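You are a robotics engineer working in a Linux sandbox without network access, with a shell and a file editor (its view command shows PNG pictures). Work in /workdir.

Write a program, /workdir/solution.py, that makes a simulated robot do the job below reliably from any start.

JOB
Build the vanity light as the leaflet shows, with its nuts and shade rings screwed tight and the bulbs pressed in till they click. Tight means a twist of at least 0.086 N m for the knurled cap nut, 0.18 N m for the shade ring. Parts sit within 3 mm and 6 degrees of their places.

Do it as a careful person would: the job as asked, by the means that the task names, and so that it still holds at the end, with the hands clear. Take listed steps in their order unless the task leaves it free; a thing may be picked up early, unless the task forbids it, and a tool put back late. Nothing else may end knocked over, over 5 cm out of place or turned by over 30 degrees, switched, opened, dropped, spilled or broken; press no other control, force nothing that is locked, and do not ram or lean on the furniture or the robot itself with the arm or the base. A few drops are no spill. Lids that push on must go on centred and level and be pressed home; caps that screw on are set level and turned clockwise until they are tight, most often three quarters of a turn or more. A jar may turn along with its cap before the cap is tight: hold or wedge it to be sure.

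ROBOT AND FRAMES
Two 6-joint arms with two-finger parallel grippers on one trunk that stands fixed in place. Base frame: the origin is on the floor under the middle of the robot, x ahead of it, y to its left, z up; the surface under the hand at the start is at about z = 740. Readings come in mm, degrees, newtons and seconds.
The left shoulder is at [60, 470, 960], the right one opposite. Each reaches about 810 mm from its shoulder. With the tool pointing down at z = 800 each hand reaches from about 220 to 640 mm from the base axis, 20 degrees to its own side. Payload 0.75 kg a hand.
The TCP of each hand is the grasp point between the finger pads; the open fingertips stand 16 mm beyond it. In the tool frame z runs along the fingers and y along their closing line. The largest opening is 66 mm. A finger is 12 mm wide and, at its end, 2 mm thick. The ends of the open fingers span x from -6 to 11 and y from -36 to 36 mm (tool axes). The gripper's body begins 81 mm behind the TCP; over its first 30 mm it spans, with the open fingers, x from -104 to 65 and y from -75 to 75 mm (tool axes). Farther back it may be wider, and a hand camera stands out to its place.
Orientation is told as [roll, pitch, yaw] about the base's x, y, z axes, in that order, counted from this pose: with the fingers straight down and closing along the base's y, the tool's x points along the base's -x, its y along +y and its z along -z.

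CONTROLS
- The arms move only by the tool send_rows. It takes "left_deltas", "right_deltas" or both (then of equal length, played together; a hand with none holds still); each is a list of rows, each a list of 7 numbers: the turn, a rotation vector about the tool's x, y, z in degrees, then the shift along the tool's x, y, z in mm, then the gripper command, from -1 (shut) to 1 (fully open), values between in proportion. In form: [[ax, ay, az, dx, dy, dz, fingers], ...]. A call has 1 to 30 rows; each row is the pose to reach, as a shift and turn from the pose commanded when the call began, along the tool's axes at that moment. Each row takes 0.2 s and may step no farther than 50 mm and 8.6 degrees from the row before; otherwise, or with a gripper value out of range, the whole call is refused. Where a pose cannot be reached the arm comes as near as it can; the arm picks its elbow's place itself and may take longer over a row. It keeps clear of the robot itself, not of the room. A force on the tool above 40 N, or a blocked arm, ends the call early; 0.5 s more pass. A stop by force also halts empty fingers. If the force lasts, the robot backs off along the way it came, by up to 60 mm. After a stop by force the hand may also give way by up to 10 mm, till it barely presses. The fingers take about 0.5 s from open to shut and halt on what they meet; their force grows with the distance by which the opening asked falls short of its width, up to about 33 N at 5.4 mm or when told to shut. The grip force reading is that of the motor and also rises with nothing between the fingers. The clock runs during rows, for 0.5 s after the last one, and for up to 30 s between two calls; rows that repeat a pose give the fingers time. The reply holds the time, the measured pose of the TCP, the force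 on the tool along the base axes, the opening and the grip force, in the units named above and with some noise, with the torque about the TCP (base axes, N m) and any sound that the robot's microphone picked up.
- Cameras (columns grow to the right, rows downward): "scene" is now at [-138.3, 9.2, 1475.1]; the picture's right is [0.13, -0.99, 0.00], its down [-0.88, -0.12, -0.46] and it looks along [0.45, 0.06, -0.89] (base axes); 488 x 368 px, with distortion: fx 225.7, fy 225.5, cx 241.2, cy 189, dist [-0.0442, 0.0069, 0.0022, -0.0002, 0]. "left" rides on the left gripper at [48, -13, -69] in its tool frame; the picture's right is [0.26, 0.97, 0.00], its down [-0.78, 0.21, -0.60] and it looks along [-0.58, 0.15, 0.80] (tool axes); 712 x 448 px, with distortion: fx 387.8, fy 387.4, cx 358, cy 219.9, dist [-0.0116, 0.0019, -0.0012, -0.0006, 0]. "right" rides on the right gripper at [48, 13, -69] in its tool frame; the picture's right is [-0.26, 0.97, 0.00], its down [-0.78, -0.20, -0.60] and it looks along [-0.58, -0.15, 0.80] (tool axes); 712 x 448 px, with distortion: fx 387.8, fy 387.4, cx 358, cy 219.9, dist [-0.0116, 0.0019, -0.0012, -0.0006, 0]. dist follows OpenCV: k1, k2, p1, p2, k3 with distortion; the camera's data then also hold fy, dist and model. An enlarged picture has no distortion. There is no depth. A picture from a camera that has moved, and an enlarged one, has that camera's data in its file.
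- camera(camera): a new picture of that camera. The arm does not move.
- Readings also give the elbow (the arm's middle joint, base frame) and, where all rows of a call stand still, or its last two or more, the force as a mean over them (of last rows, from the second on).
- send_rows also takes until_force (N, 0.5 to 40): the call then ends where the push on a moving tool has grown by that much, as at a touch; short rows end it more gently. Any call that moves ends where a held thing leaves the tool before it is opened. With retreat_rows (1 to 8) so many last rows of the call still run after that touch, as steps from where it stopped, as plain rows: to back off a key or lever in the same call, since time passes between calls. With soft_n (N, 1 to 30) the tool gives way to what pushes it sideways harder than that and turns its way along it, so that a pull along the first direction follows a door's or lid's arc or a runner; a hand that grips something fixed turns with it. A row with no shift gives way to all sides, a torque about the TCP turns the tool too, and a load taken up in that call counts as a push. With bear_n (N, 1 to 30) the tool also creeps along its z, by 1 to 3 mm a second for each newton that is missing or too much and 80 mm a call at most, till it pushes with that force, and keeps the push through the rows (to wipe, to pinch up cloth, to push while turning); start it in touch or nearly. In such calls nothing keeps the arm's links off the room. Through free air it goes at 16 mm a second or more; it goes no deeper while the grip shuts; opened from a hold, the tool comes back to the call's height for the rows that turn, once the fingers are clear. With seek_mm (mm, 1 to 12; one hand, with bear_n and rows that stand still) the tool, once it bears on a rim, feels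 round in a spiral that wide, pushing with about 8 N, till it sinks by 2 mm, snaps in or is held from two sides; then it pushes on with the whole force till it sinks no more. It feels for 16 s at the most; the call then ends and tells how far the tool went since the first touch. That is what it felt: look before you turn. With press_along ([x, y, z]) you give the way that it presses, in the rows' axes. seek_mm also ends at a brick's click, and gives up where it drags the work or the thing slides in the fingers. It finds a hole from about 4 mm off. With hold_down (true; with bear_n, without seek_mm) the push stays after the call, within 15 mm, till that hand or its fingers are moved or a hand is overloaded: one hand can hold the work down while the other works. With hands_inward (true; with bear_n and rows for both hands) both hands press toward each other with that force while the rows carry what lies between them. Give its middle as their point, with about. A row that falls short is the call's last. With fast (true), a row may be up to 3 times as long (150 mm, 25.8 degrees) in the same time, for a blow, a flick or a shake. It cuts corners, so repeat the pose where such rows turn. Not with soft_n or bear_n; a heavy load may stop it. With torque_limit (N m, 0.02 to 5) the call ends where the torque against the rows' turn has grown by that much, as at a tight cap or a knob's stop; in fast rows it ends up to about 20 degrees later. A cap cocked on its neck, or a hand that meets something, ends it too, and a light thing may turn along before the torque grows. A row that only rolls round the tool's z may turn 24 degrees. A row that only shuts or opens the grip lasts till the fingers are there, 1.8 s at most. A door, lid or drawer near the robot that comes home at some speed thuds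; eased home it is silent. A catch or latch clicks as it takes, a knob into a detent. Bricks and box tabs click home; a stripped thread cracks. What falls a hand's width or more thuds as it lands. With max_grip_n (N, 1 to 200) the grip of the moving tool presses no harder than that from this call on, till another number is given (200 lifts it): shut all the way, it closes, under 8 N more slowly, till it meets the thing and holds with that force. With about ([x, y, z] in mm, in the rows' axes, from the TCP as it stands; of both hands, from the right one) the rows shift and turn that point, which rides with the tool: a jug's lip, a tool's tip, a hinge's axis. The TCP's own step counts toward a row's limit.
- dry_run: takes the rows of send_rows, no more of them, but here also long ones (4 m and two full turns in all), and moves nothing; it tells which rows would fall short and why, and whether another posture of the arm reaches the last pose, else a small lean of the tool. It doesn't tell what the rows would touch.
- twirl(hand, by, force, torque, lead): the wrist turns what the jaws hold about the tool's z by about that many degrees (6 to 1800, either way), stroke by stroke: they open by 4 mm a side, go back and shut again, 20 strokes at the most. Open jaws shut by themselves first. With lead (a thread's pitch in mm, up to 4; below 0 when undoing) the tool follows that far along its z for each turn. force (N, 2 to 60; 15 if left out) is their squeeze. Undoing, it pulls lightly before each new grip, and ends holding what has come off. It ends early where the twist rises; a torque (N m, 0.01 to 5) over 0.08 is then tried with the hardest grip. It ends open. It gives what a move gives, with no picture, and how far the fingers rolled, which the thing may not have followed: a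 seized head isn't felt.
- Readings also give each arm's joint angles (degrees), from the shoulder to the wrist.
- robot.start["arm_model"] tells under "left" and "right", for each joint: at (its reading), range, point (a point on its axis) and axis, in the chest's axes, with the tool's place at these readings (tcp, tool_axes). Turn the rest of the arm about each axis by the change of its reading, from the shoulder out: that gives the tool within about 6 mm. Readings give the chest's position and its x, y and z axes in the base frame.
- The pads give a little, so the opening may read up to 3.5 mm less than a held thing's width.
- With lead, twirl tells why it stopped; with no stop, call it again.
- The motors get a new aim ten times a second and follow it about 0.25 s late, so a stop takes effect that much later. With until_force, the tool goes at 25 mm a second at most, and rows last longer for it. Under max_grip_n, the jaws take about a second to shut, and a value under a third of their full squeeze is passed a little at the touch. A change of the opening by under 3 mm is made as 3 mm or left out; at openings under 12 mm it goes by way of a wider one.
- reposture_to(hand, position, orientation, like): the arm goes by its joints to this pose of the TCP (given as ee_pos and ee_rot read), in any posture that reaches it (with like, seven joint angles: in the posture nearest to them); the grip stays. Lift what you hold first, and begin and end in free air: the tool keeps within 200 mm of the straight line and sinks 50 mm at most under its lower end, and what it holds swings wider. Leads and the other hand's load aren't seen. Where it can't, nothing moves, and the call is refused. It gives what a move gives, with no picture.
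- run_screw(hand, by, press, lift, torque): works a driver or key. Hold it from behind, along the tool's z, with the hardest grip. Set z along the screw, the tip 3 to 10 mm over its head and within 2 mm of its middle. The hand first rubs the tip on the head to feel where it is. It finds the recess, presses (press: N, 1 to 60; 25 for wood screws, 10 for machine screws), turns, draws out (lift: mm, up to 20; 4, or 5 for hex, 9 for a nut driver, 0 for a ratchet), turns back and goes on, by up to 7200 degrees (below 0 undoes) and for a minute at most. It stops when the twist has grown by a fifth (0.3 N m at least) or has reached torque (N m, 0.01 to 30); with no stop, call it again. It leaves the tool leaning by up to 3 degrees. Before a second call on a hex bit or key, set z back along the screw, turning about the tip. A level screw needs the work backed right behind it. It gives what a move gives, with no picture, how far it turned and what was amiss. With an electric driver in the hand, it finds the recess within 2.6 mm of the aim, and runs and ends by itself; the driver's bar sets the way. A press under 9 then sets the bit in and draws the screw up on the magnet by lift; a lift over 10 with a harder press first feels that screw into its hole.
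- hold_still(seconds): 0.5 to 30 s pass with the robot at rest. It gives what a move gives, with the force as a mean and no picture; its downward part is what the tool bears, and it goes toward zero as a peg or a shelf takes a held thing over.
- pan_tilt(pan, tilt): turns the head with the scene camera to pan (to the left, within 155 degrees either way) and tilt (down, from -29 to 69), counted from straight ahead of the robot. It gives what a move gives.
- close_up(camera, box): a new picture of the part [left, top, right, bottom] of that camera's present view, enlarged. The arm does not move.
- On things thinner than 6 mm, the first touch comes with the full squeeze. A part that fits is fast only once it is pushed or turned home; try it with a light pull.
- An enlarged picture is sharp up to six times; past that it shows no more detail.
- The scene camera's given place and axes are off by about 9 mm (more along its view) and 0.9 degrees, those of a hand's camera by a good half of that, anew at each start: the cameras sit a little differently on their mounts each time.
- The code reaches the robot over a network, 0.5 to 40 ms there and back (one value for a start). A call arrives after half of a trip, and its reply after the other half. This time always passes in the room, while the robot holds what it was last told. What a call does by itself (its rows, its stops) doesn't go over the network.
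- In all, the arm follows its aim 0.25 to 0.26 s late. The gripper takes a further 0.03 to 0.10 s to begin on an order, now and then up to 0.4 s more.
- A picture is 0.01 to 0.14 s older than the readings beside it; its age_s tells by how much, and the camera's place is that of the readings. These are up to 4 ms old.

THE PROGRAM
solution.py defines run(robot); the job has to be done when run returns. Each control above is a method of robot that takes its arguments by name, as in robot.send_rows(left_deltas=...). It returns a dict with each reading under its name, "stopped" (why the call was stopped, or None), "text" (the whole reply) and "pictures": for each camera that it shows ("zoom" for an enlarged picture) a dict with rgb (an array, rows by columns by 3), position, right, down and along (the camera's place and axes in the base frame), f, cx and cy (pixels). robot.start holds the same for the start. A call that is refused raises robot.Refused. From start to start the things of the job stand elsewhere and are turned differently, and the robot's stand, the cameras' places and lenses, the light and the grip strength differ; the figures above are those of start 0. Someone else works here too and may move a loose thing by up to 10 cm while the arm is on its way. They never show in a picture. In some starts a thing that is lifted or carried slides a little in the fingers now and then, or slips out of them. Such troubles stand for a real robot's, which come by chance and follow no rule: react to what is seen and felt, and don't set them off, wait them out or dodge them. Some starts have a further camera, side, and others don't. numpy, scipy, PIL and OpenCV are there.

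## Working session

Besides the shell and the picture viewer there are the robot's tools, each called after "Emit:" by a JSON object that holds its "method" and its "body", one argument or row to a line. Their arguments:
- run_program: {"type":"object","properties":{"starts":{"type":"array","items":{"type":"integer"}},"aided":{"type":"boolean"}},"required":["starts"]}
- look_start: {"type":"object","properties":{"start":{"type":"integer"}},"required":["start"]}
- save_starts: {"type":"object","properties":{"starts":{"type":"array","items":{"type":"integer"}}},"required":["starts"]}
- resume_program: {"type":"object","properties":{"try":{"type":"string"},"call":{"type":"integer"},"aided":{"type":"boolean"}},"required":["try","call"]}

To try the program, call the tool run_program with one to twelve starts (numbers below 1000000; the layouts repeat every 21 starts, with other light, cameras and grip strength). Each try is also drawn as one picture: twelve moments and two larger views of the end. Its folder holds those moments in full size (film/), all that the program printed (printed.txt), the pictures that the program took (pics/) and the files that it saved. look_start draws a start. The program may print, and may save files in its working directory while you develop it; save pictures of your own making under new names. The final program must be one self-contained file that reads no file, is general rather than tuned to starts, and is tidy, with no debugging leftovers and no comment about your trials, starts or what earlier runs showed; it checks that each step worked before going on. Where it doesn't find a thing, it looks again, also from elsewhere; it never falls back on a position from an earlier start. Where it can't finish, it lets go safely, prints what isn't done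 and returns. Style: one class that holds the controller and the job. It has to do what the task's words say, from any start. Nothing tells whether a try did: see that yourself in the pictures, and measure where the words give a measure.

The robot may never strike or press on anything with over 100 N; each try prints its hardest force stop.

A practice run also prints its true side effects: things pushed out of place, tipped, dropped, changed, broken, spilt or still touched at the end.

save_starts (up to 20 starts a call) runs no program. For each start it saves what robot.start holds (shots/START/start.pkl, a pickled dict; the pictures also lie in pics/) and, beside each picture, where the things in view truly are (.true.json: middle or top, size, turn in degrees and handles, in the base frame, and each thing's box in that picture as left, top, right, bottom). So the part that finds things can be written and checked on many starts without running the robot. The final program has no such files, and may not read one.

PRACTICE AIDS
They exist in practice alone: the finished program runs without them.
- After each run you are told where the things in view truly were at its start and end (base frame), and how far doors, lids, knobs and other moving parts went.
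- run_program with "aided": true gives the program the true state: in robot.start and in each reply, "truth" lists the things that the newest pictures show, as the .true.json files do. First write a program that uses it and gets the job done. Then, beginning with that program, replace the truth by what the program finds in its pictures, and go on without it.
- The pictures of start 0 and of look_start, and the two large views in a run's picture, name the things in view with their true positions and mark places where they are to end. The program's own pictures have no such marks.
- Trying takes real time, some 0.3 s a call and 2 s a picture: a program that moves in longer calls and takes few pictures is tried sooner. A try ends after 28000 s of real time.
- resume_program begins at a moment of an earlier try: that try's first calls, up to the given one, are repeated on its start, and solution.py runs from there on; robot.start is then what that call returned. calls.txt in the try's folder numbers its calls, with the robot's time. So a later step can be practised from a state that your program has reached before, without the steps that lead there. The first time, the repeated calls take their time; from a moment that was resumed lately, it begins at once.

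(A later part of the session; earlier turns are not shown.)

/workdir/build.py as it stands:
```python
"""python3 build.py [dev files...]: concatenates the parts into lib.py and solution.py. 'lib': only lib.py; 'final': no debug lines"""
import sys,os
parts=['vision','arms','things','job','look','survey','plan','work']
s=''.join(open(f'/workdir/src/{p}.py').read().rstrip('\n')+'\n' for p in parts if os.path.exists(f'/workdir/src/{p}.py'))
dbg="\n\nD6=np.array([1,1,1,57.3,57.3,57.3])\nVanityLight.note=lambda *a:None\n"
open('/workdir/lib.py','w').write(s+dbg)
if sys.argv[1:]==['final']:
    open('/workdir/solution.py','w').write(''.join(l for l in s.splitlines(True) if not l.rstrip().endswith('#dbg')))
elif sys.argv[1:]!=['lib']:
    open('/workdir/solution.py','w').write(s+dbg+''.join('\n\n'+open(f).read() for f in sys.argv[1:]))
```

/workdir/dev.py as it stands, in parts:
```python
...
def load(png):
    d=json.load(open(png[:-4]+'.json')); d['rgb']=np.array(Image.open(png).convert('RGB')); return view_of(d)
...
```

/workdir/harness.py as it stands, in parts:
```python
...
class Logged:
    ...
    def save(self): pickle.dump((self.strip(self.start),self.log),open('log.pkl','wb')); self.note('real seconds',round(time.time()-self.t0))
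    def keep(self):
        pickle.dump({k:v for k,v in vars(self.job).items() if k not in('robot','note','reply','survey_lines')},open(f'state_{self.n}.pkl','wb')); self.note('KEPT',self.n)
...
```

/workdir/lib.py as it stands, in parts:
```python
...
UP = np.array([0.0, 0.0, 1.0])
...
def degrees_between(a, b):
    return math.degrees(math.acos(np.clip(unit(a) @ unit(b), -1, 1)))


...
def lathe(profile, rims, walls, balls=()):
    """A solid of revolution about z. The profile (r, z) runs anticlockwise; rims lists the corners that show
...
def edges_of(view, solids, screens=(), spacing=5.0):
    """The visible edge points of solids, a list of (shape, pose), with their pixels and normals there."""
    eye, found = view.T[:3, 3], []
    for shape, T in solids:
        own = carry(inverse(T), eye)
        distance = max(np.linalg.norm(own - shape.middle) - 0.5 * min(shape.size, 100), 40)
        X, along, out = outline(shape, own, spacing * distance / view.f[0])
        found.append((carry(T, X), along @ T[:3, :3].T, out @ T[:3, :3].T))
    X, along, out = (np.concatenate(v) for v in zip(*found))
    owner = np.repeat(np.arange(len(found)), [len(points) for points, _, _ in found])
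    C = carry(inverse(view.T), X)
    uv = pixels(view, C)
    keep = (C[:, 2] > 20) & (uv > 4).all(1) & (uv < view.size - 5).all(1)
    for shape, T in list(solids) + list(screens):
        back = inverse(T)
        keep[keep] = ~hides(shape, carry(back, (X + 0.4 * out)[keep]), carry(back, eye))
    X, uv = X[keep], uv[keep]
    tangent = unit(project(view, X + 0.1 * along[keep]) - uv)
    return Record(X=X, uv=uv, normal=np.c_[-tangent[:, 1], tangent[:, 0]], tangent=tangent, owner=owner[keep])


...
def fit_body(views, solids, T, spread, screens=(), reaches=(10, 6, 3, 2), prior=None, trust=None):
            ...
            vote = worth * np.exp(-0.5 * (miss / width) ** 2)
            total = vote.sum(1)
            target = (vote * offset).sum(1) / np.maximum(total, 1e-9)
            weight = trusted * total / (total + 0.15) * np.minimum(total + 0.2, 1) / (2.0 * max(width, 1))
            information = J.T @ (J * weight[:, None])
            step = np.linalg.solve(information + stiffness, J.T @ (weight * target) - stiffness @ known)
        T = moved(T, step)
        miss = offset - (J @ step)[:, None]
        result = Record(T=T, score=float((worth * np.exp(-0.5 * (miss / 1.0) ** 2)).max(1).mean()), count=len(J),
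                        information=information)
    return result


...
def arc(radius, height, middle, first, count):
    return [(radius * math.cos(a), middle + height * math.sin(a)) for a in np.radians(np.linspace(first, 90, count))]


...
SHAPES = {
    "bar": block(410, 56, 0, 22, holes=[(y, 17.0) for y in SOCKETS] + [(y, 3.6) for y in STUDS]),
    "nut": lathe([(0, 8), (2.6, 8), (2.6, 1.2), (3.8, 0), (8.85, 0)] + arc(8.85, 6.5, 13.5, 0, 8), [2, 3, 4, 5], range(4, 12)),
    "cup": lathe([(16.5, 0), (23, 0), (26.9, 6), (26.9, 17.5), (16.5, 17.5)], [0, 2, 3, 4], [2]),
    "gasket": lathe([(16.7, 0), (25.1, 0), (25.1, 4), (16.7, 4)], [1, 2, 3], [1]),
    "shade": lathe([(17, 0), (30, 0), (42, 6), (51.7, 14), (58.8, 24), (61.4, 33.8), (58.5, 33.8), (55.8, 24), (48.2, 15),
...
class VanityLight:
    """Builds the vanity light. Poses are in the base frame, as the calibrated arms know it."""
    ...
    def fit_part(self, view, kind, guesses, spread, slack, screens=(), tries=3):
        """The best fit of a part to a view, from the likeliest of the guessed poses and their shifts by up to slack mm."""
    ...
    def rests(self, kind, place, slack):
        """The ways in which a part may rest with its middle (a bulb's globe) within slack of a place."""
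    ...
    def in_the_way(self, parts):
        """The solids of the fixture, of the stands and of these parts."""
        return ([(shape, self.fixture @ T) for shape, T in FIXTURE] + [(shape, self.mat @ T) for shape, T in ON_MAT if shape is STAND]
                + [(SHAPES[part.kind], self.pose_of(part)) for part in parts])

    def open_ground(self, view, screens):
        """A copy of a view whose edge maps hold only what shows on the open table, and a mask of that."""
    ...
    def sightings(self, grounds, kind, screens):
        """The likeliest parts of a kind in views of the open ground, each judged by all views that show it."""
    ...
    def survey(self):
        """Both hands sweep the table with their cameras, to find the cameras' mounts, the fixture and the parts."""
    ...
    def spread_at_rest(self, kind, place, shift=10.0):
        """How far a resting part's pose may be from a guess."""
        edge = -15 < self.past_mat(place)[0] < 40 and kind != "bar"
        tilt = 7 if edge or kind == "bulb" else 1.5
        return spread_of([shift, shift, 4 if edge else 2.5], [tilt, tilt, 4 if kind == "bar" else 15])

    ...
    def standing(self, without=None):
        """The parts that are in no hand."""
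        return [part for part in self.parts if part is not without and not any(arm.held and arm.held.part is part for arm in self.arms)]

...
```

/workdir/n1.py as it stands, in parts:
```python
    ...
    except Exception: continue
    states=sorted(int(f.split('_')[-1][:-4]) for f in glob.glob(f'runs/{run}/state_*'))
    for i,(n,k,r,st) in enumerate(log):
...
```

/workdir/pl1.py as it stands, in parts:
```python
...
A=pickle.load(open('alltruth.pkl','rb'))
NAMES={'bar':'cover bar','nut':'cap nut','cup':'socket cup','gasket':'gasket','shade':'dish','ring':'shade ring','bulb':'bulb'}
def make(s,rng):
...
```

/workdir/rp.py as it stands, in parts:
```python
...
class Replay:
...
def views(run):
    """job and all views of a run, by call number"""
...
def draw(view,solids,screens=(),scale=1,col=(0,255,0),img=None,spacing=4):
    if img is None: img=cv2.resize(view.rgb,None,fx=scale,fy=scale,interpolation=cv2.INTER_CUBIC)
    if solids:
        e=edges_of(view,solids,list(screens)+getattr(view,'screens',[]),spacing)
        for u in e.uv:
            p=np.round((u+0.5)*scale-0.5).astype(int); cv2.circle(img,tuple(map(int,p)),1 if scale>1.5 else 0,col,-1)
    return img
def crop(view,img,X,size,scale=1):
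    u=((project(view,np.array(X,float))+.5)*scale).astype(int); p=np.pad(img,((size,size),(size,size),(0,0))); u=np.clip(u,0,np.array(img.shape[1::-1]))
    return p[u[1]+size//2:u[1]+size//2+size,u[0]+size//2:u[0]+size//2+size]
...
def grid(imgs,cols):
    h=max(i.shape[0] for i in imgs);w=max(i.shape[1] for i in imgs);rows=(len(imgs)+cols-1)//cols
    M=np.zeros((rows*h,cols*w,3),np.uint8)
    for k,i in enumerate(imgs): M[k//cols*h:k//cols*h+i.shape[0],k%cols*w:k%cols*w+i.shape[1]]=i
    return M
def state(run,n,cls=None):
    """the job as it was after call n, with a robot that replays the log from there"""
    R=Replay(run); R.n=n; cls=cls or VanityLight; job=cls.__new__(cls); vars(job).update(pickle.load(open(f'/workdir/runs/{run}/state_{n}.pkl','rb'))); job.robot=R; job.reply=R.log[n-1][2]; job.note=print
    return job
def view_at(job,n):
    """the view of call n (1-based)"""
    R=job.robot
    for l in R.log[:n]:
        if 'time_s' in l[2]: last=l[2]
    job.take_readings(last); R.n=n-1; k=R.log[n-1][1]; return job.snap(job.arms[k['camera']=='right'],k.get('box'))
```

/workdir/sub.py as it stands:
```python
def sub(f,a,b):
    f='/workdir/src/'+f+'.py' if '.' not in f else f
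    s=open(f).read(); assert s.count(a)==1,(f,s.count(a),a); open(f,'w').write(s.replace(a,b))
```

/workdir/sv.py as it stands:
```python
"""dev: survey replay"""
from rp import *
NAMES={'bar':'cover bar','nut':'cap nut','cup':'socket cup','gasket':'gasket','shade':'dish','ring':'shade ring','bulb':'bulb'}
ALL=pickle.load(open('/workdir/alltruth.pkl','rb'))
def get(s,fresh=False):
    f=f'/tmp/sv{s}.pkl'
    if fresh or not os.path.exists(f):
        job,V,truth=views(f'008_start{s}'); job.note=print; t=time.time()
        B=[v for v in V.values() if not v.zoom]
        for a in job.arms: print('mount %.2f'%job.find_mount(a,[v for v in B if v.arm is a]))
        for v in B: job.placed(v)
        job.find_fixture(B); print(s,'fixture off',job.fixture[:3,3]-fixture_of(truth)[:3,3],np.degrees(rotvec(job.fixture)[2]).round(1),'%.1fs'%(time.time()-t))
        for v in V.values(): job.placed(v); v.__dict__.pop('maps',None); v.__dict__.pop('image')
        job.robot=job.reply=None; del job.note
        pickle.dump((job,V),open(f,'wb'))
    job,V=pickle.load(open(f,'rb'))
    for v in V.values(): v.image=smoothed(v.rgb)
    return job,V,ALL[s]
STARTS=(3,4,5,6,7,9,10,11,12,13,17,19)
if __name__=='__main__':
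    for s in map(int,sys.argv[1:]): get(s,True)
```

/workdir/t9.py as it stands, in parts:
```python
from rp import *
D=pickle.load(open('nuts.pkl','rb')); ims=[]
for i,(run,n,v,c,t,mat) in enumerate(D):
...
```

View /workdir/m1.png

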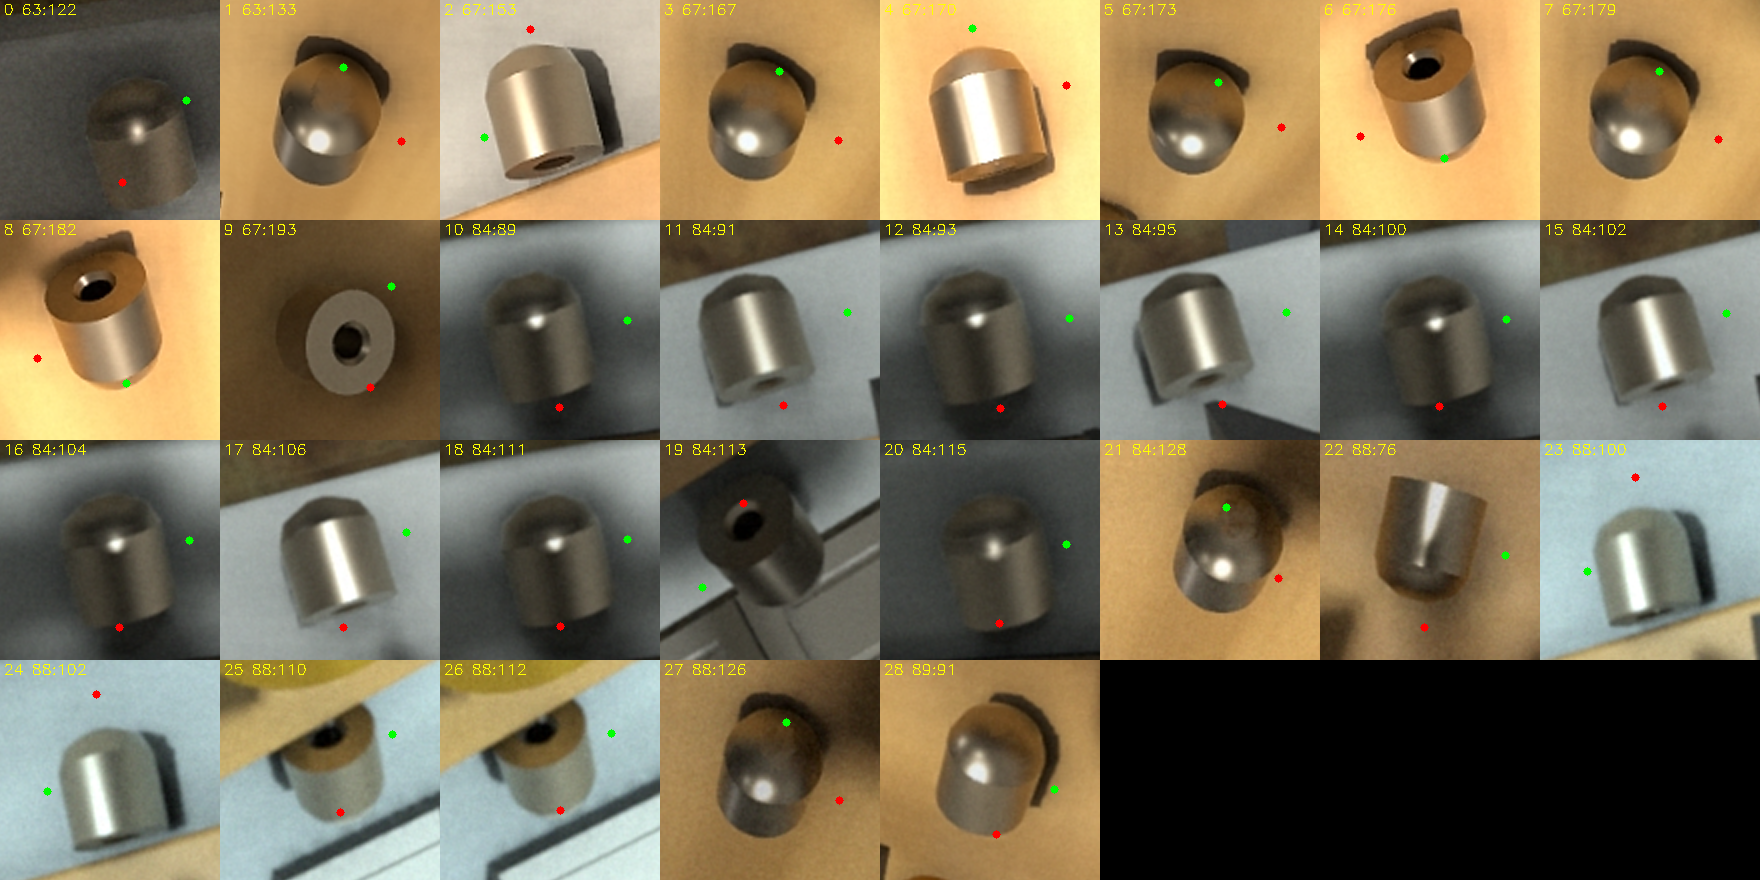

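```bash
cd /workdir && cat > n2.py <<'E'
import rp,lib,inspect
from rp import *
D=pickle.load(open('nuts.pkl','rb')); job=state('025_start84',86)
src_e,src_f=inspect.getsource(lib.edges_of),inspect.getsource(lib.fit_body)
def variant(dedupe,tol):
    e=src_e if not dedupe else src_e.replace("    X, uv = X[keep], uv[keep]\n",f"    keep = np.flatnonzero(keep)\n    keep = keep[np.sort(np.unique((uv[keep] // ({dedupe} * spacing)) @ [1, 1e4], return_index=True)[1])]\n    X, uv = X[keep], uv[keep]\n")
    f=src_f.replace("(miss / 1.0)",f"(miss / max(1.0, {tol} * views[0].f[0] / np.linalg.norm(T[:3, 3] - views[0].T[:3, 3])))")
    exec(e,vars(lib)); exec(f,vars(lib))
for dedupe,tol in ((0,0),(.6,0),(.8,0),(0,.45),(.8,.45)):
    variant(dedupe,tol); out=[]; zs=[]
    for i,(run,n,v,c,t,mat) in enumerate(D):
        if i==9: continue
        job.mat=mat; j=state(run,max(x for x in (int(f.split('_')[-1][:-4]) for f in glob.glob(f'runs/{run}/state_*')) if x<n))
        P=min((q for q in j.parts if q.kind=='nut'),key=lambda q:np.linalg.norm(q.T[:3,3]-c)).T
        G=[P]+job.rests('nut',c,12); sp=job.spread_at_rest('nut',c)
        good=[g for g in G if g[:3,2]@P[:3,2]>.6]; bad=[g for g in G if g[:3,2]@P[:3,2]<=.6]
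        a,b=(job.fit_part(v,'nut',g,sp,18,[],5) for g in (good,bad))
        m=a.score*a.count**.3/(b.score*b.count**.3) if b.T[:3,2]@P[:3,2]<.8 else 9
        out.append(m); zs.append(a.place[2]-t['centre'][2])
    print(dedupe,tol,'ratios',np.sort(out)[:9].round(2),'z sd %.1f'%np.std(zs),np.abs(zs).max().round(1))
E
python3 n2.py
```

```text
0 0 ratios [0.8  0.81 0.82 0.82 0.86 1.01 1.04 1.08 1.12] z sd 2.3 7.7
0.6 0 ratios [0.98 1.02 1.06 1.07 1.09 1.1  1.11 1.12 1.13] z sd 1.5 3.4
0.8 0 ratios [0.97 0.98 1.06 1.06 1.09 1.12 1.13 1.13 1.15] z sd 1.4 3.3
0 0.45 ratios [0.82 0.84 0.84 0.85 0.89 1.02 1.04 1.1  1.1 ] z sd 1.9 6.5
0.8 0.45 ratios [0.98 0.98 1.05 1.08 1.09 1.12 1.12 1.12 1.16] z sd 1.4 3.3
```

```bash
cd /workdir && cat > n3.py <<'E'
exec(open('n2.py').read().split('for dedupe,tol in')[0])
variant(.6,0); R=[]
for i,(run,n,v,c,t,mat) in enumerate(D):
    if i==9: continue
    job.mat=mat; j=state(run,max(x for x in (int(f.split('_')[-1][:-4]) for f in glob.glob(f'runs/{run}/state_*')) if x<n))
    P=min((q for q in j.parts if q.kind=='nut'),key=lambda q:np.linalg.norm(q.T[:3,3]-c)).T
    G=[P]+job.rests('nut',c,12); sp=job.spread_at_rest('nut',c)
    good=[g for g in G if g[:3,2]@P[:3,2]>.6]; bad=[g for g in G if g[:3,2]@P[:3,2]<=.6]
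    a,b=(job.fit_part(v,'nut',g,sp,18,[],5) for g in (good,bad))
    if b.T[:3,2]@P[:3,2]<.8: R.append((a.score*a.count**.3/(b.score*b.count**.3),i,v,c,a,b))
R.sort(key=lambda r:r[0]); ims=[[],[]]
for m,i,v,c,a,b in R[:6]:
    print(i,'%.2f'%m,'%.2f n%d w%.2f'%(a.score,a.count,a.worth),'| %.2f n%d w%.2f'%(b.score,b.count,b.worth),b.T[:3,2])
    for k,f in enumerate((a,b)): ims[k].append(crop(v,draw(v,[(SHAPES['nut'],f.T)],scale=3),c,300,3))
os.system('rm -f m1.png'); save(grid(ims[0]+ims[1],6))
E
python3 n3.py
```

```text
25 0.98 0.65 n76 w0.65 | 0.76 n48 w0.74 [-1.    0.01 -0.09]
26 1.02 0.67 n72 w0.67 | 0.73 n48 w0.72 [-1.    0.01 -0.08]
18 1.06 0.60 n54 w0.58 | 0.55 n62 w0.55 [0.99 0.12 0.09]
14 1.07 0.60 n53 w0.58 | 0.54 n60 w0.54 [0.99 0.11 0.07]
4 1.09 0.68 n76 w0.68 | 0.70 n54 w0.67 [ 0.   -1.   -0.02]
12 1.10 0.57 n60 w0.57 | 0.52 n60 w0.52 [0.99 0.11 0.08]
```

View /workdir/m1.png

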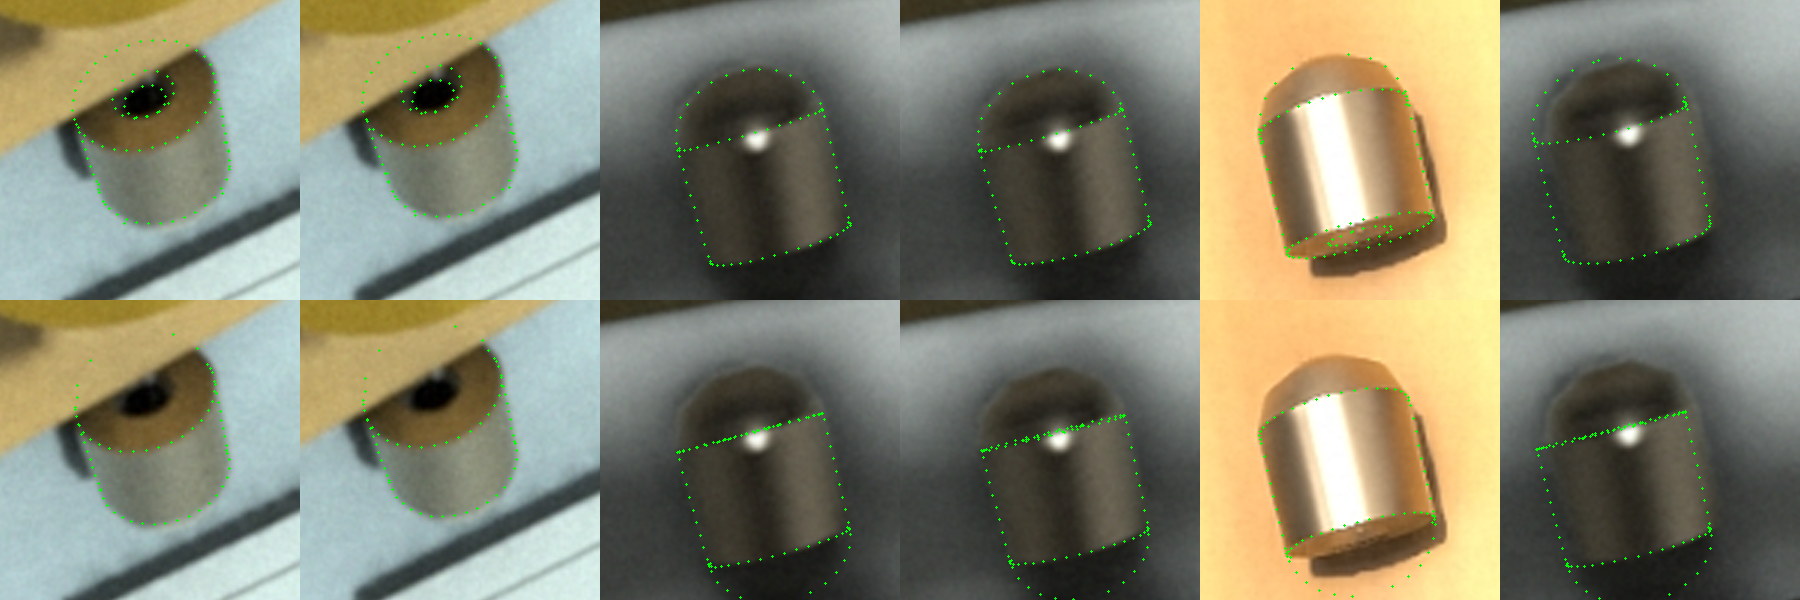

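```bash
cd /workdir && cat sv7.py | head -40; cat > n4.py <<'E'
exec(open('n2.py').read().split('for dedupe,tol in')[0])
S={}
for i,(run,n,v,c,t,mat) in enumerate(D):
    j=state(run,max(x for x in (int(f.split('_')[-1][:-4]) for f in glob.glob(f'runs/{run}/state_*')) if x<n))
    S[i]=min((q for q in j.parts if q.kind=='nut'),key=lambda q:np.linalg.norm(q.T[:3,3]-c)).T
for dedupe,segs,h,z0 in ((.6,8,6.5,13.5),(.6,16,6.5,13.5),(.5,16,6.5,13.5),(.6,22,6.5,13.5),(.6,16,6,13.5),(.6,16,6.2,13.8)):
    variant(dedupe,0); out=[]; zs=[]; sc=[]
    SHAPES['nut']=lathe([(0, 8), (2.6, 8), (2.6, 1.2), (3.8, 0), (8.85, 0)] + arc(8.85, h, z0, 0, segs), [2, 3, 4, 5], range(4, 4+segs))
    for i,(run,n,v,c,t,mat) in enumerate(D):
        if i==9: continue
        job.mat=mat; P=S[i]
        G=[P]+job.rests('nut',c,12); sp=job.spread_at_rest('nut',c)
        good=[g for g in G if g[:3,2]@P[:3,2]>.6]; bad=[g for g in G if g[:3,2]@P[:3,2]<=.6]
        a,b=(job.fit_part(v,'nut',g,sp,18,[],5) for g in (good,bad))
        m=a.score*a.count**.3/(b.score*b.count**.3) if b.T[:3,2]@P[:3,2]<.8 else 9
        out.append(m); zs.append(a.place[2]-t['centre'][2]); sc.append(a.score)
    print(dedupe,segs,h,z0,'ratios',np.sort(out)[:9].round(2),'z sd %.1f'%np.std(zs),np.abs(zs).max().round(1),'score %.2f min %.2f'%(np.mean(sc),min(sc)))
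E
python3 n4.py
```

```text
from sv import *
ims=[]
for s in map(int,sys.argv[1:]):
    job,V,truth=get(s); J=pickle.load(open(f'/tmp/stock{s}.pkl','rb')); screens=job.in_the_way([p for p in J.parts if p.kind not in('bulb','nut')])
    for n,v in V.items():
        if v.zoom or v.arm.side<0: continue
        g=job.open_ground(v,screens)
        for sc,p in sorted(job.glimpses(g,'bulb'),key=lambda x:-x[0]):
            f=job.examine(g,'bulb',p,screens)
            if f.worth>.72 or any(np.linalg.norm(f.place-q.T[:3,3])<50 for q in J.parts if q.kind=='bulb' and 0): continue
            b=job.judged(job.fit_part([g],'bulb',job.rests('bulb',p,10),job.spread_at_rest('bulb',p),screens=screens,reaches=(8,6,4,2)),g,'bulb',screens)
            if max(b.worth,f.worth)<.4: continue
            print(s,n,'%.2f'%sc,p.round(),'examine %.2f %.2f  all %.2f %.2f share %.2f'%(f.worth,f.score,b.worth,b.score,b.share),colour_of(g,SHAPES['bulb'],b.T,screens))
            ims.append(crop(v,draw(v,[(SHAPES['bulb'],b.T)],scale=3,spacing=4),b.place,280,3))
save(grid(ims,6))
0.6 8 6.5 13.5 ratios [0.98 1.02 1.06 1.07 1.09 1.1  1.11 1.12 1.13] z sd 1.5 3.4 score 0.70 min 0.53
0.6 16 6.5 13.5 ratios [1.02 1.02 1.07 1.07 1.1  1.1  1.1  1.14 1.15] z sd 1.6 3.6 score 0.70 min 0.52
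0.5 16 6.5 13.5 ratios [1.05 1.06 1.07 1.08 1.11 1.13 1.13 1.14 1.16] z sd 1.5 3.4 score 0.69 min 0.50
0.6 22 6.5 13.5 ratios [1.05 1.07 1.08 1.09 1.09 1.09 1.14 1.14 1.15] z sd 1.8 4.4 score 0.70 min 0.52
0.6 16 6 13.5 ratios [0.99 1.   1.08 1.1  1.11 1.16 1.17 1.17 1.18] z sd 1.3 4.0 score 0.71 min 0.51
0.6 16 6.2 13.8 ratios [1.02 1.05 1.07 1.09 1.09 1.13 1.14 1.15 1.16] z sd 1.9 4.6 score 0.71 min 0.52
```

```bash
cd /workdir && cat > sr.py <<'E'
"""survey regression: python3 sr.py runs..."""
from rp import *
NAMES={'bar':'cover bar','nut':'cap nut','cup':'socket cup','gasket':'gasket','shade':'dish','ring':'shade ring','bulb':'bulb'}
for run in sys.argv[1:]:
    R=Replay(run); job=VanityLight(R); L=[]; job.note=lambda *a:L.append(a); t=time.time()
    try: job.survey()
    except Exception as e: print(run,'ERR',repr(e)[:80]); continue
    st=[(a[1],float(a[3].split()[0]),a[5],a[2]) for a in L if a[0]=='  stock']
    ok=sorted((w,k) for k,w,s,p in st if not s and w>.55); spare=sorted(((w,k) for k,w,s,p in st if s),reverse=True)
    print(run[-7:],'parts',len(job.parts),'low',ok[:3],'spare',spare[:2],'nuts',[(w,tuple(map(int,p[:2]))) for k,w,s,p in st if k=='nut' and not s],[p.T[:3,2].round(1) for p in job.parts if p.kind=='nut' and p.T[2,2]<.5],'%.0fs'%(time.time()-t))
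E
RA="024_start63 024_start66 024_start67 024_start69 024_start71 024_start72 024_start74"; RB="024_start82 025_start84 025_start85 025_start88 025_start89 025_start91 025_start94"
(python3 sr.py $RA > /tmp/a0.txt & python3 sr.py $RB > /tmp/b0.txt; wait)
python3 - <<'E'
from sub import sub
sub('vision','''    X, uv = X[keep], uv[keep]
''','''    keep = np.flatnonzero(keep)
    keep = keep[np.unique(uv[keep] // (spacing / 2) @ [1, 1e4], return_index=True)[1]]
    X, uv = X[keep], uv[keep]
''')
sub('vision','''    """The visible edge points of solids, a list of (shape, pose), with their pixels and normals there."""''','''    """The visible edge points of solids, a list of (shape, pose), with their pixels and normals there.
    Points that fall together in the picture count once."""''')
sub('things',"arc(8.85, 6.5, 13.5, 0, 8), [2, 3, 4, 5], range(4, 12))","arc(8.85, 6.5, 13.5, 0, 16), [2, 3, 4, 5], range(4, 20))")
E
python3 build.py lib; (python3 sr.py $RA > /tmp/a1.txt & python3 sr.py $RB > /tmp/b1.txt; wait); cat /tmp/a0.txt /tmp/b0.txt > /tmp/0.txt; cat /tmp/a1.txt /tmp/b1.txt > /tmp/1.txt; paste -d'\n' /tmp/0.txt /tmp/1.txt | sed "s/array//g; s/[(),']//g; s/  */ /g" | cut -c1-160
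```

```text
start63 parts 18 low [0.69 nut 0.74 nut 0.75 gasket] spare [] nuts [0.74 267 -262 0.69 430 -216] [[-1. -0.1 -0. ]] 23s
start63 parts 18 low [0.68 nut 0.69 nut 0.73 gasket] spare [] nuts [0.69 267 -262 0.68 431 -215] [[-1. -0.1 -0. ]] 25s
start66 parts 18 low [0.69 nut 0.7 nut 0.72 ring] spare [] nuts [0.7 411 -240 0.69 486 -251] [] 25s
start66 parts 18 low [0.65 nut 0.66 nut 0.73 gasket] spare [] nuts [0.66 411 -239 0.65 486 -250] [] 25s
start67 parts 18 low [0.71 nut 0.72 bulb 0.75 gasket] spare [0.65 nut] nuts [0.76 641 -63 0.71 480 -212] [[ 1. -0. 0.]] 23s
start67 parts 18 low [0.68 nut 0.73 nut 0.74 bulb] spare [] nuts [0.73 640 -62 0.68 480 -211] [[ 1. -0. 0.]] 25s
start69 parts 18 low [0.69 nut 0.73 nut 0.76 bulb] spare [] nuts [0.73 556 -267 0.69 497 -148] [] 23s
start69 parts 18 low [0.68 nut 0.7 nut 0.76 bulb] spare [0.63 bar 0.62 bar] nuts [0.7 557 -266 0.68 497 -147] [] 25s
start71 parts 18 low [0.68 nut 0.72 cup 0.73 nut] spare [0.63 nut] nuts [0.73 390 -268 0.68 464 -185] [] 27s
start71 parts 18 low [0.64 nut 0.68 nut 0.73 cup] spare [] nuts [0.68 390 -268 0.64 465 -184] [] 28s
start82 parts 18 low [0.65 nut 0.68 bulb 0.69 nut] spare [] nuts [0.69 445 -140 0.65 661 -93] [[-1. 0. 0.]] 24s
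start82 parts 18 low [0.63 nut 0.64 nut 0.7 bulb] spare [] nuts [0.64 445 -140 0.63 658 -92] [[-1. -0.2 -0. ]] 26s
start84 parts 18 low [0.64 nut 0.69 nut 0.74 cup] spare [] nuts [0.69 267 -262 0.64 431 -215] [[-1. -0.1 -0. ]] 24s
start84 parts 18 low [0.63 nut 0.68 nut 0.72 cup] spare [] nuts [0.68 267 -261 0.63 431 -214] [[-1. -0.1 -0. ]] 24s
start85 parts 18 low [0.71 bulb 0.73 bar 0.73 bulb] spare [] nuts [0.74 447 -206 0.74 385 -397] [] 23s
start85 parts 18 low [0.68 bulb 0.69 bulb 0.72 nut] spare [] nuts [0.74 447 -204 0.72 387 -395] [] 23s
start88 parts 18 low [0.62 nut 0.67 bulb 0.68 nut] spare [] nuts [0.68 641 -63 0.62 482 -213] [[ 1. -0. 0.1]] 25s
start88 parts 18 low [0.61 nut 0.67 cup 0.68 nut] spare [] nuts [0.68 641 -63 0.61 482 -212] [[ 1. -0. 0.]] 25s
start89 parts 18 low [0.68 bulb 0.69 bulb 0.7 nut] spare [] nuts [0.74 279 -384 0.7 422 -317] [] 28s
start89 parts 18 low [0.65 nut 0.67 bulb 0.68 nut] spare [] nuts [0.68 278 -382 0.65 422 -317] [] 26s
start91 parts 18 low [0.69 nut 0.75 bulb 0.76 gasket] spare [] nuts [0.76 266 -341 0.69 416 -299] [] 24s
start91 parts 18 low [0.65 nut 0.69 nut 0.71 ring] spare [] nuts [0.69 266 -339 0.65 416 -299] [] 26s
start94 parts 18 low [0.68 bulb 0.69 nut 0.7 ring] spare [0.63 nut] nuts [0.71 441 -104 0.69 436 -314] [] 23s
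start94 parts 18 low [0.63 nut 0.65 bulb 0.67 ring] spare [] nuts [0.69 435 -313 0.63 441 -104] [] 24sTraceback (most recent call last):
  File "/workdir/sr.py", line 5, in <module>
    R=Replay(run); job=VanityLight(R); L=[]; job.note=lambda *a:L.append(a); t=time.time()
  File "/workdir/rp.py", line 11, in __init__
    self.run=run; s,self.log=pickle.load(open(f'/workdir/runs/{run}/log.pkl','rb')); self.n=0
                                         ~~~~^^^^^^^^^^^^^^^^^^^^^^^^^^^^^^^^^^^^^
FileNotFoundError: [Errno 2] No such file or directory: '/workdir/runs/024_start72/log.pkl'
Traceback (most recent call last):
  File "/workdir/sr.py", line 5, in <module>
    R=Replay(run); job=VanityLight(R); L=[]; job.note=lambda *a:L.append(a); t=time.time()
  File "/workdir/rp.py", line 11, in __init__
    self.run=run; s,self.log=pickle.load(open(f'/workdir/runs/{run}/log.pkl','rb')); self.n=0
                                         ~~~~^^^^^^^^^^^^^^^^^^^^^^^^^^^^^^^^^^^^^
FileNotFoundError: [Errno 2] No such file or directory: '/workdir/runs/024_start72/log.pkl'
```

```bash
cd /workdir && grep -h "stock" runs/025_*/notes.txt | awk -F'[][ ]+' '$2>30' | sed 's/  */ /g' | cut -c1-80 | head -30; cat > t9.py <<'E'
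from rp import *
def go(run,n,calls,kind,true):
    job=state(run,n); job.note=lambda *a:None; V=[view_at(job,c) for c in calls]; screens=job.in_the_way(job.standing())
    G=[job.open_ground(v,screens) for v in V]
    for f in sorted(job.sightings(G,kind,screens),key=lambda f:-f.worth)[:3]: print(run,kind,f.place.round(),'w%.2f s%.2f n%d dist %.0f'%(f.worth,f.score,f.count,np.linalg.norm(f.place-f.view.T[:3,3])))
go('025_start91',66,(74,75,76),'nut',0)
go('025_start84',209,(213,),'cup',0)
go('025_start84',226,(232,),'cup',0)
E
python3 t9.py
```

```text
[74 83.9] stock nut [ 251. -157. 749.] 0.58 0.58 tilt 90 
[213 298.6] stock cup [625. 52. 753.] 0.74 0.74 tilt 40 
[232 320.7] stock cup [ 585. -329. 750.] 0.68 0.69 tilt 24 
[247 341.0] stock cup [627. -0. 752.] 0.51 0.51 tilt 34 
[258 354.1] stock cup [630. 143. 755.] 0.60 0.60 tilt 28 
[258 354.1] stock cup [620. 55. 754.] 0.58 0.58 tilt 29 
[258 354.1] stock cup [657. 327. 753.] 0.57 0.57 tilt 29 
[258 354.1] stock cup [334. 233. 754.] 0.56 0.56 tilt 1 
[266 363.1] stock cup [334. 233. 754.] 0.56 0.56 tilt 1 
[398 542.2] stock shade [316. 355. 768.] 0.93 0.93 tilt 1 
[422 570.2] stock ring [347. 109. 761.] 0.84 0.84 tilt 0 
[481 640.6] stock bulb [352. 252. 768.] 0.84 0.84 tilt 76 
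[39 44.7] stock bar [323. 132. 760.] 0.68 0.68 tilt 0 
[68 80.4] stock nut [388. 168. 760.] 0.67 0.73 tilt 0 
[122 162.7] stock cup [340. -54. 756.] 0.66 0.66 tilt 0 
[340 453.5] stock ring [530. 219. 759.] 0.64 0.84 tilt 0 
[342 455.2] stock ring [530. 218. 759.] 0.75 0.81 tilt 0 
[69 86.1] stock nut [346. 57. 758.] 0.64 0.64 tilt 90 
[74 88.9] stock nut [346. 57. 757.] 0.71 0.71 tilt 90 
[149 192.1] stock cup [377. 39. 758.] 0.53 0.53 tilt 1 
[151 194.8] stock cup [377. 38. 758.] 0.53 0.53 tilt 0 
[153 197.5] stock cup [378. 39. 758.] 0.54 0.54 tilt 1 
[179 234.4] stock cup [369. -60. 759.] 0.55 0.55 tilt 1 
[207 275.3] stock cup [ 367. -294. 759.] 0.70 0.70 tilt 1 
[228 303.1] stock cup [353. 201. 754.] 0.62 0.62 tilt 0 
[232 307.4] stock cup [353. 202. 757.] 0.61 0.61 tilt 0 
[340 462.4] stock shade [442. 410. 766.] 0.57 0.57 tilt 3 
[342 464.0] stock shade [443. 412. 764.] 0.63 0.63 tilt 4 
[344 466.2] stock shade [443. 408. 769.] 0.52 0.52 tilt 1 
[60 72.3] stock nut [553. -16. 758.] 0.56 0.56 tilt 90 Traceback (most recent call last):
  File "/workdir/t9.py", line 7, in <module>
    go('025_start84',209,(213,),'cup',0)
    ~~^^^^^^^^^^^^^^^^^^^^^^^^^^^^^^^^^^
  File "/workdir/t9.py", line 3, in go
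    job=state(run,n); job.note=lambda *a:None; V=[view_at(job,c) for c in calls]; screens=job.in_the_way(job.standing())
  File "/workdir/rp.py", line 57, in state
    R=Replay(run); R.n=n; cls=cls or VanityLight; job=cls.__new__(cls); vars(job).update(pickle.load(open(f'/workdir/runs/{run}/state_{n}.pkl','rb'))); job.robot=R; job.reply=R.log[n-1][2]; job.note=print
                                                                                                     ~~~~^^^^^^^^^^^^^^^^^^^^^^^^^^^^^^^^^^^^^^^^^^^
FileNotFoundError: [Errno 2] No such file or directory: '/workdir/runs/025_start84/state_209.pkl'
```

```bash
cd /workdir && cat >> rp.py <<'E'
def before(run,n):
    """the last kept state at or before call n"""
    return state(run,max(x for x in (int(f.split('_')[-1][:-4]) for f in glob.glob(f'/workdir/runs/{run}/state_*')) if x<=n))
E
grep -h "stock nut" runs/025_start91/notes.txt | tail -2 | cut -c1-80; cat > t9.py <<'E'
from rp import *
def go(run,calls,kind):
    job=before(run,calls[0]); job.note=lambda *a:None; V=[view_at(job,c) for c in calls]; screens=job.in_the_way(job.standing())
    G=[job.open_ground(v,screens) for v in V]
    for f in sorted(job.sightings(G,kind,screens),key=lambda f:-f.worth)[:3]: print(run,calls,kind,f.place.round(),'w%.2f s%.2f n%d dist %.0f tilt %.0f'%(f.worth,f.score,f.count,np.linalg.norm(f.place-f.view.T[:3,3]),degrees_between(f.T[:3,2],UP)))
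go('025_start91',(74,75,76),'nut')
go('025_start84',(213,),'cup')
go('025_start84',(232,),'cup')
go('025_start84',(258,),'cup')
go('025_start85',(122,),'cup')
go('025_start85',(39,),'bar')
go('025_start85',(66,67,68),'nut')
go('025_start88',(207,),'cup')
E
python3 t9.py
```

```text
[30 10.4]   stock nut [ 416. -299.  759.] 0.69 0.88 tilt 0 
[76 85.8]   stock nut [302. 496. 758.] 0.69 0.89 tilt 90 
025_start84 (213,) cup [335. 232. 754.] w0.59 s0.59 n96 dist 328 tilt 0
025_start84 (213,) cup [568. 276. 757.] w0.55 s0.55 n73 dist 426 tilt 2
025_start84 (213,) cup [570. 197. 756.] w0.54 s0.54 n70 dist 441 tilt 2
025_start84 (258,) cup [630. 147. 754.] w0.57 s0.63 n42 dist 563 tilt 28
025_start84 (258,) cup [570. 202. 757.] w0.54 s0.54 n61 dist 499 tilt 1
025_start84 (258,) cup [567. 277. 757.] w0.54 s0.54 n64 dist 480 tilt 1
025_start85 (122,) cup [340. -54. 756.] w0.65 s0.65 n92 dist 340 tilt 0
025_start85 (122,) cup [570. 178. 758.] w0.58 s0.58 n56 dist 540 tilt 2
025_start85 (122,) cup [641. 371. 757.] w0.52 s0.56 n36 dist 710 tilt 22
025_start85 (66, 67, 68) nut [388. 167. 759.] w0.59 s0.72 n41 dist 356 tilt 0
025_start85 (66, 67, 68) nut [244. -62. 748.] w0.51 s0.53 n59 dist 462 tilt 90
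```

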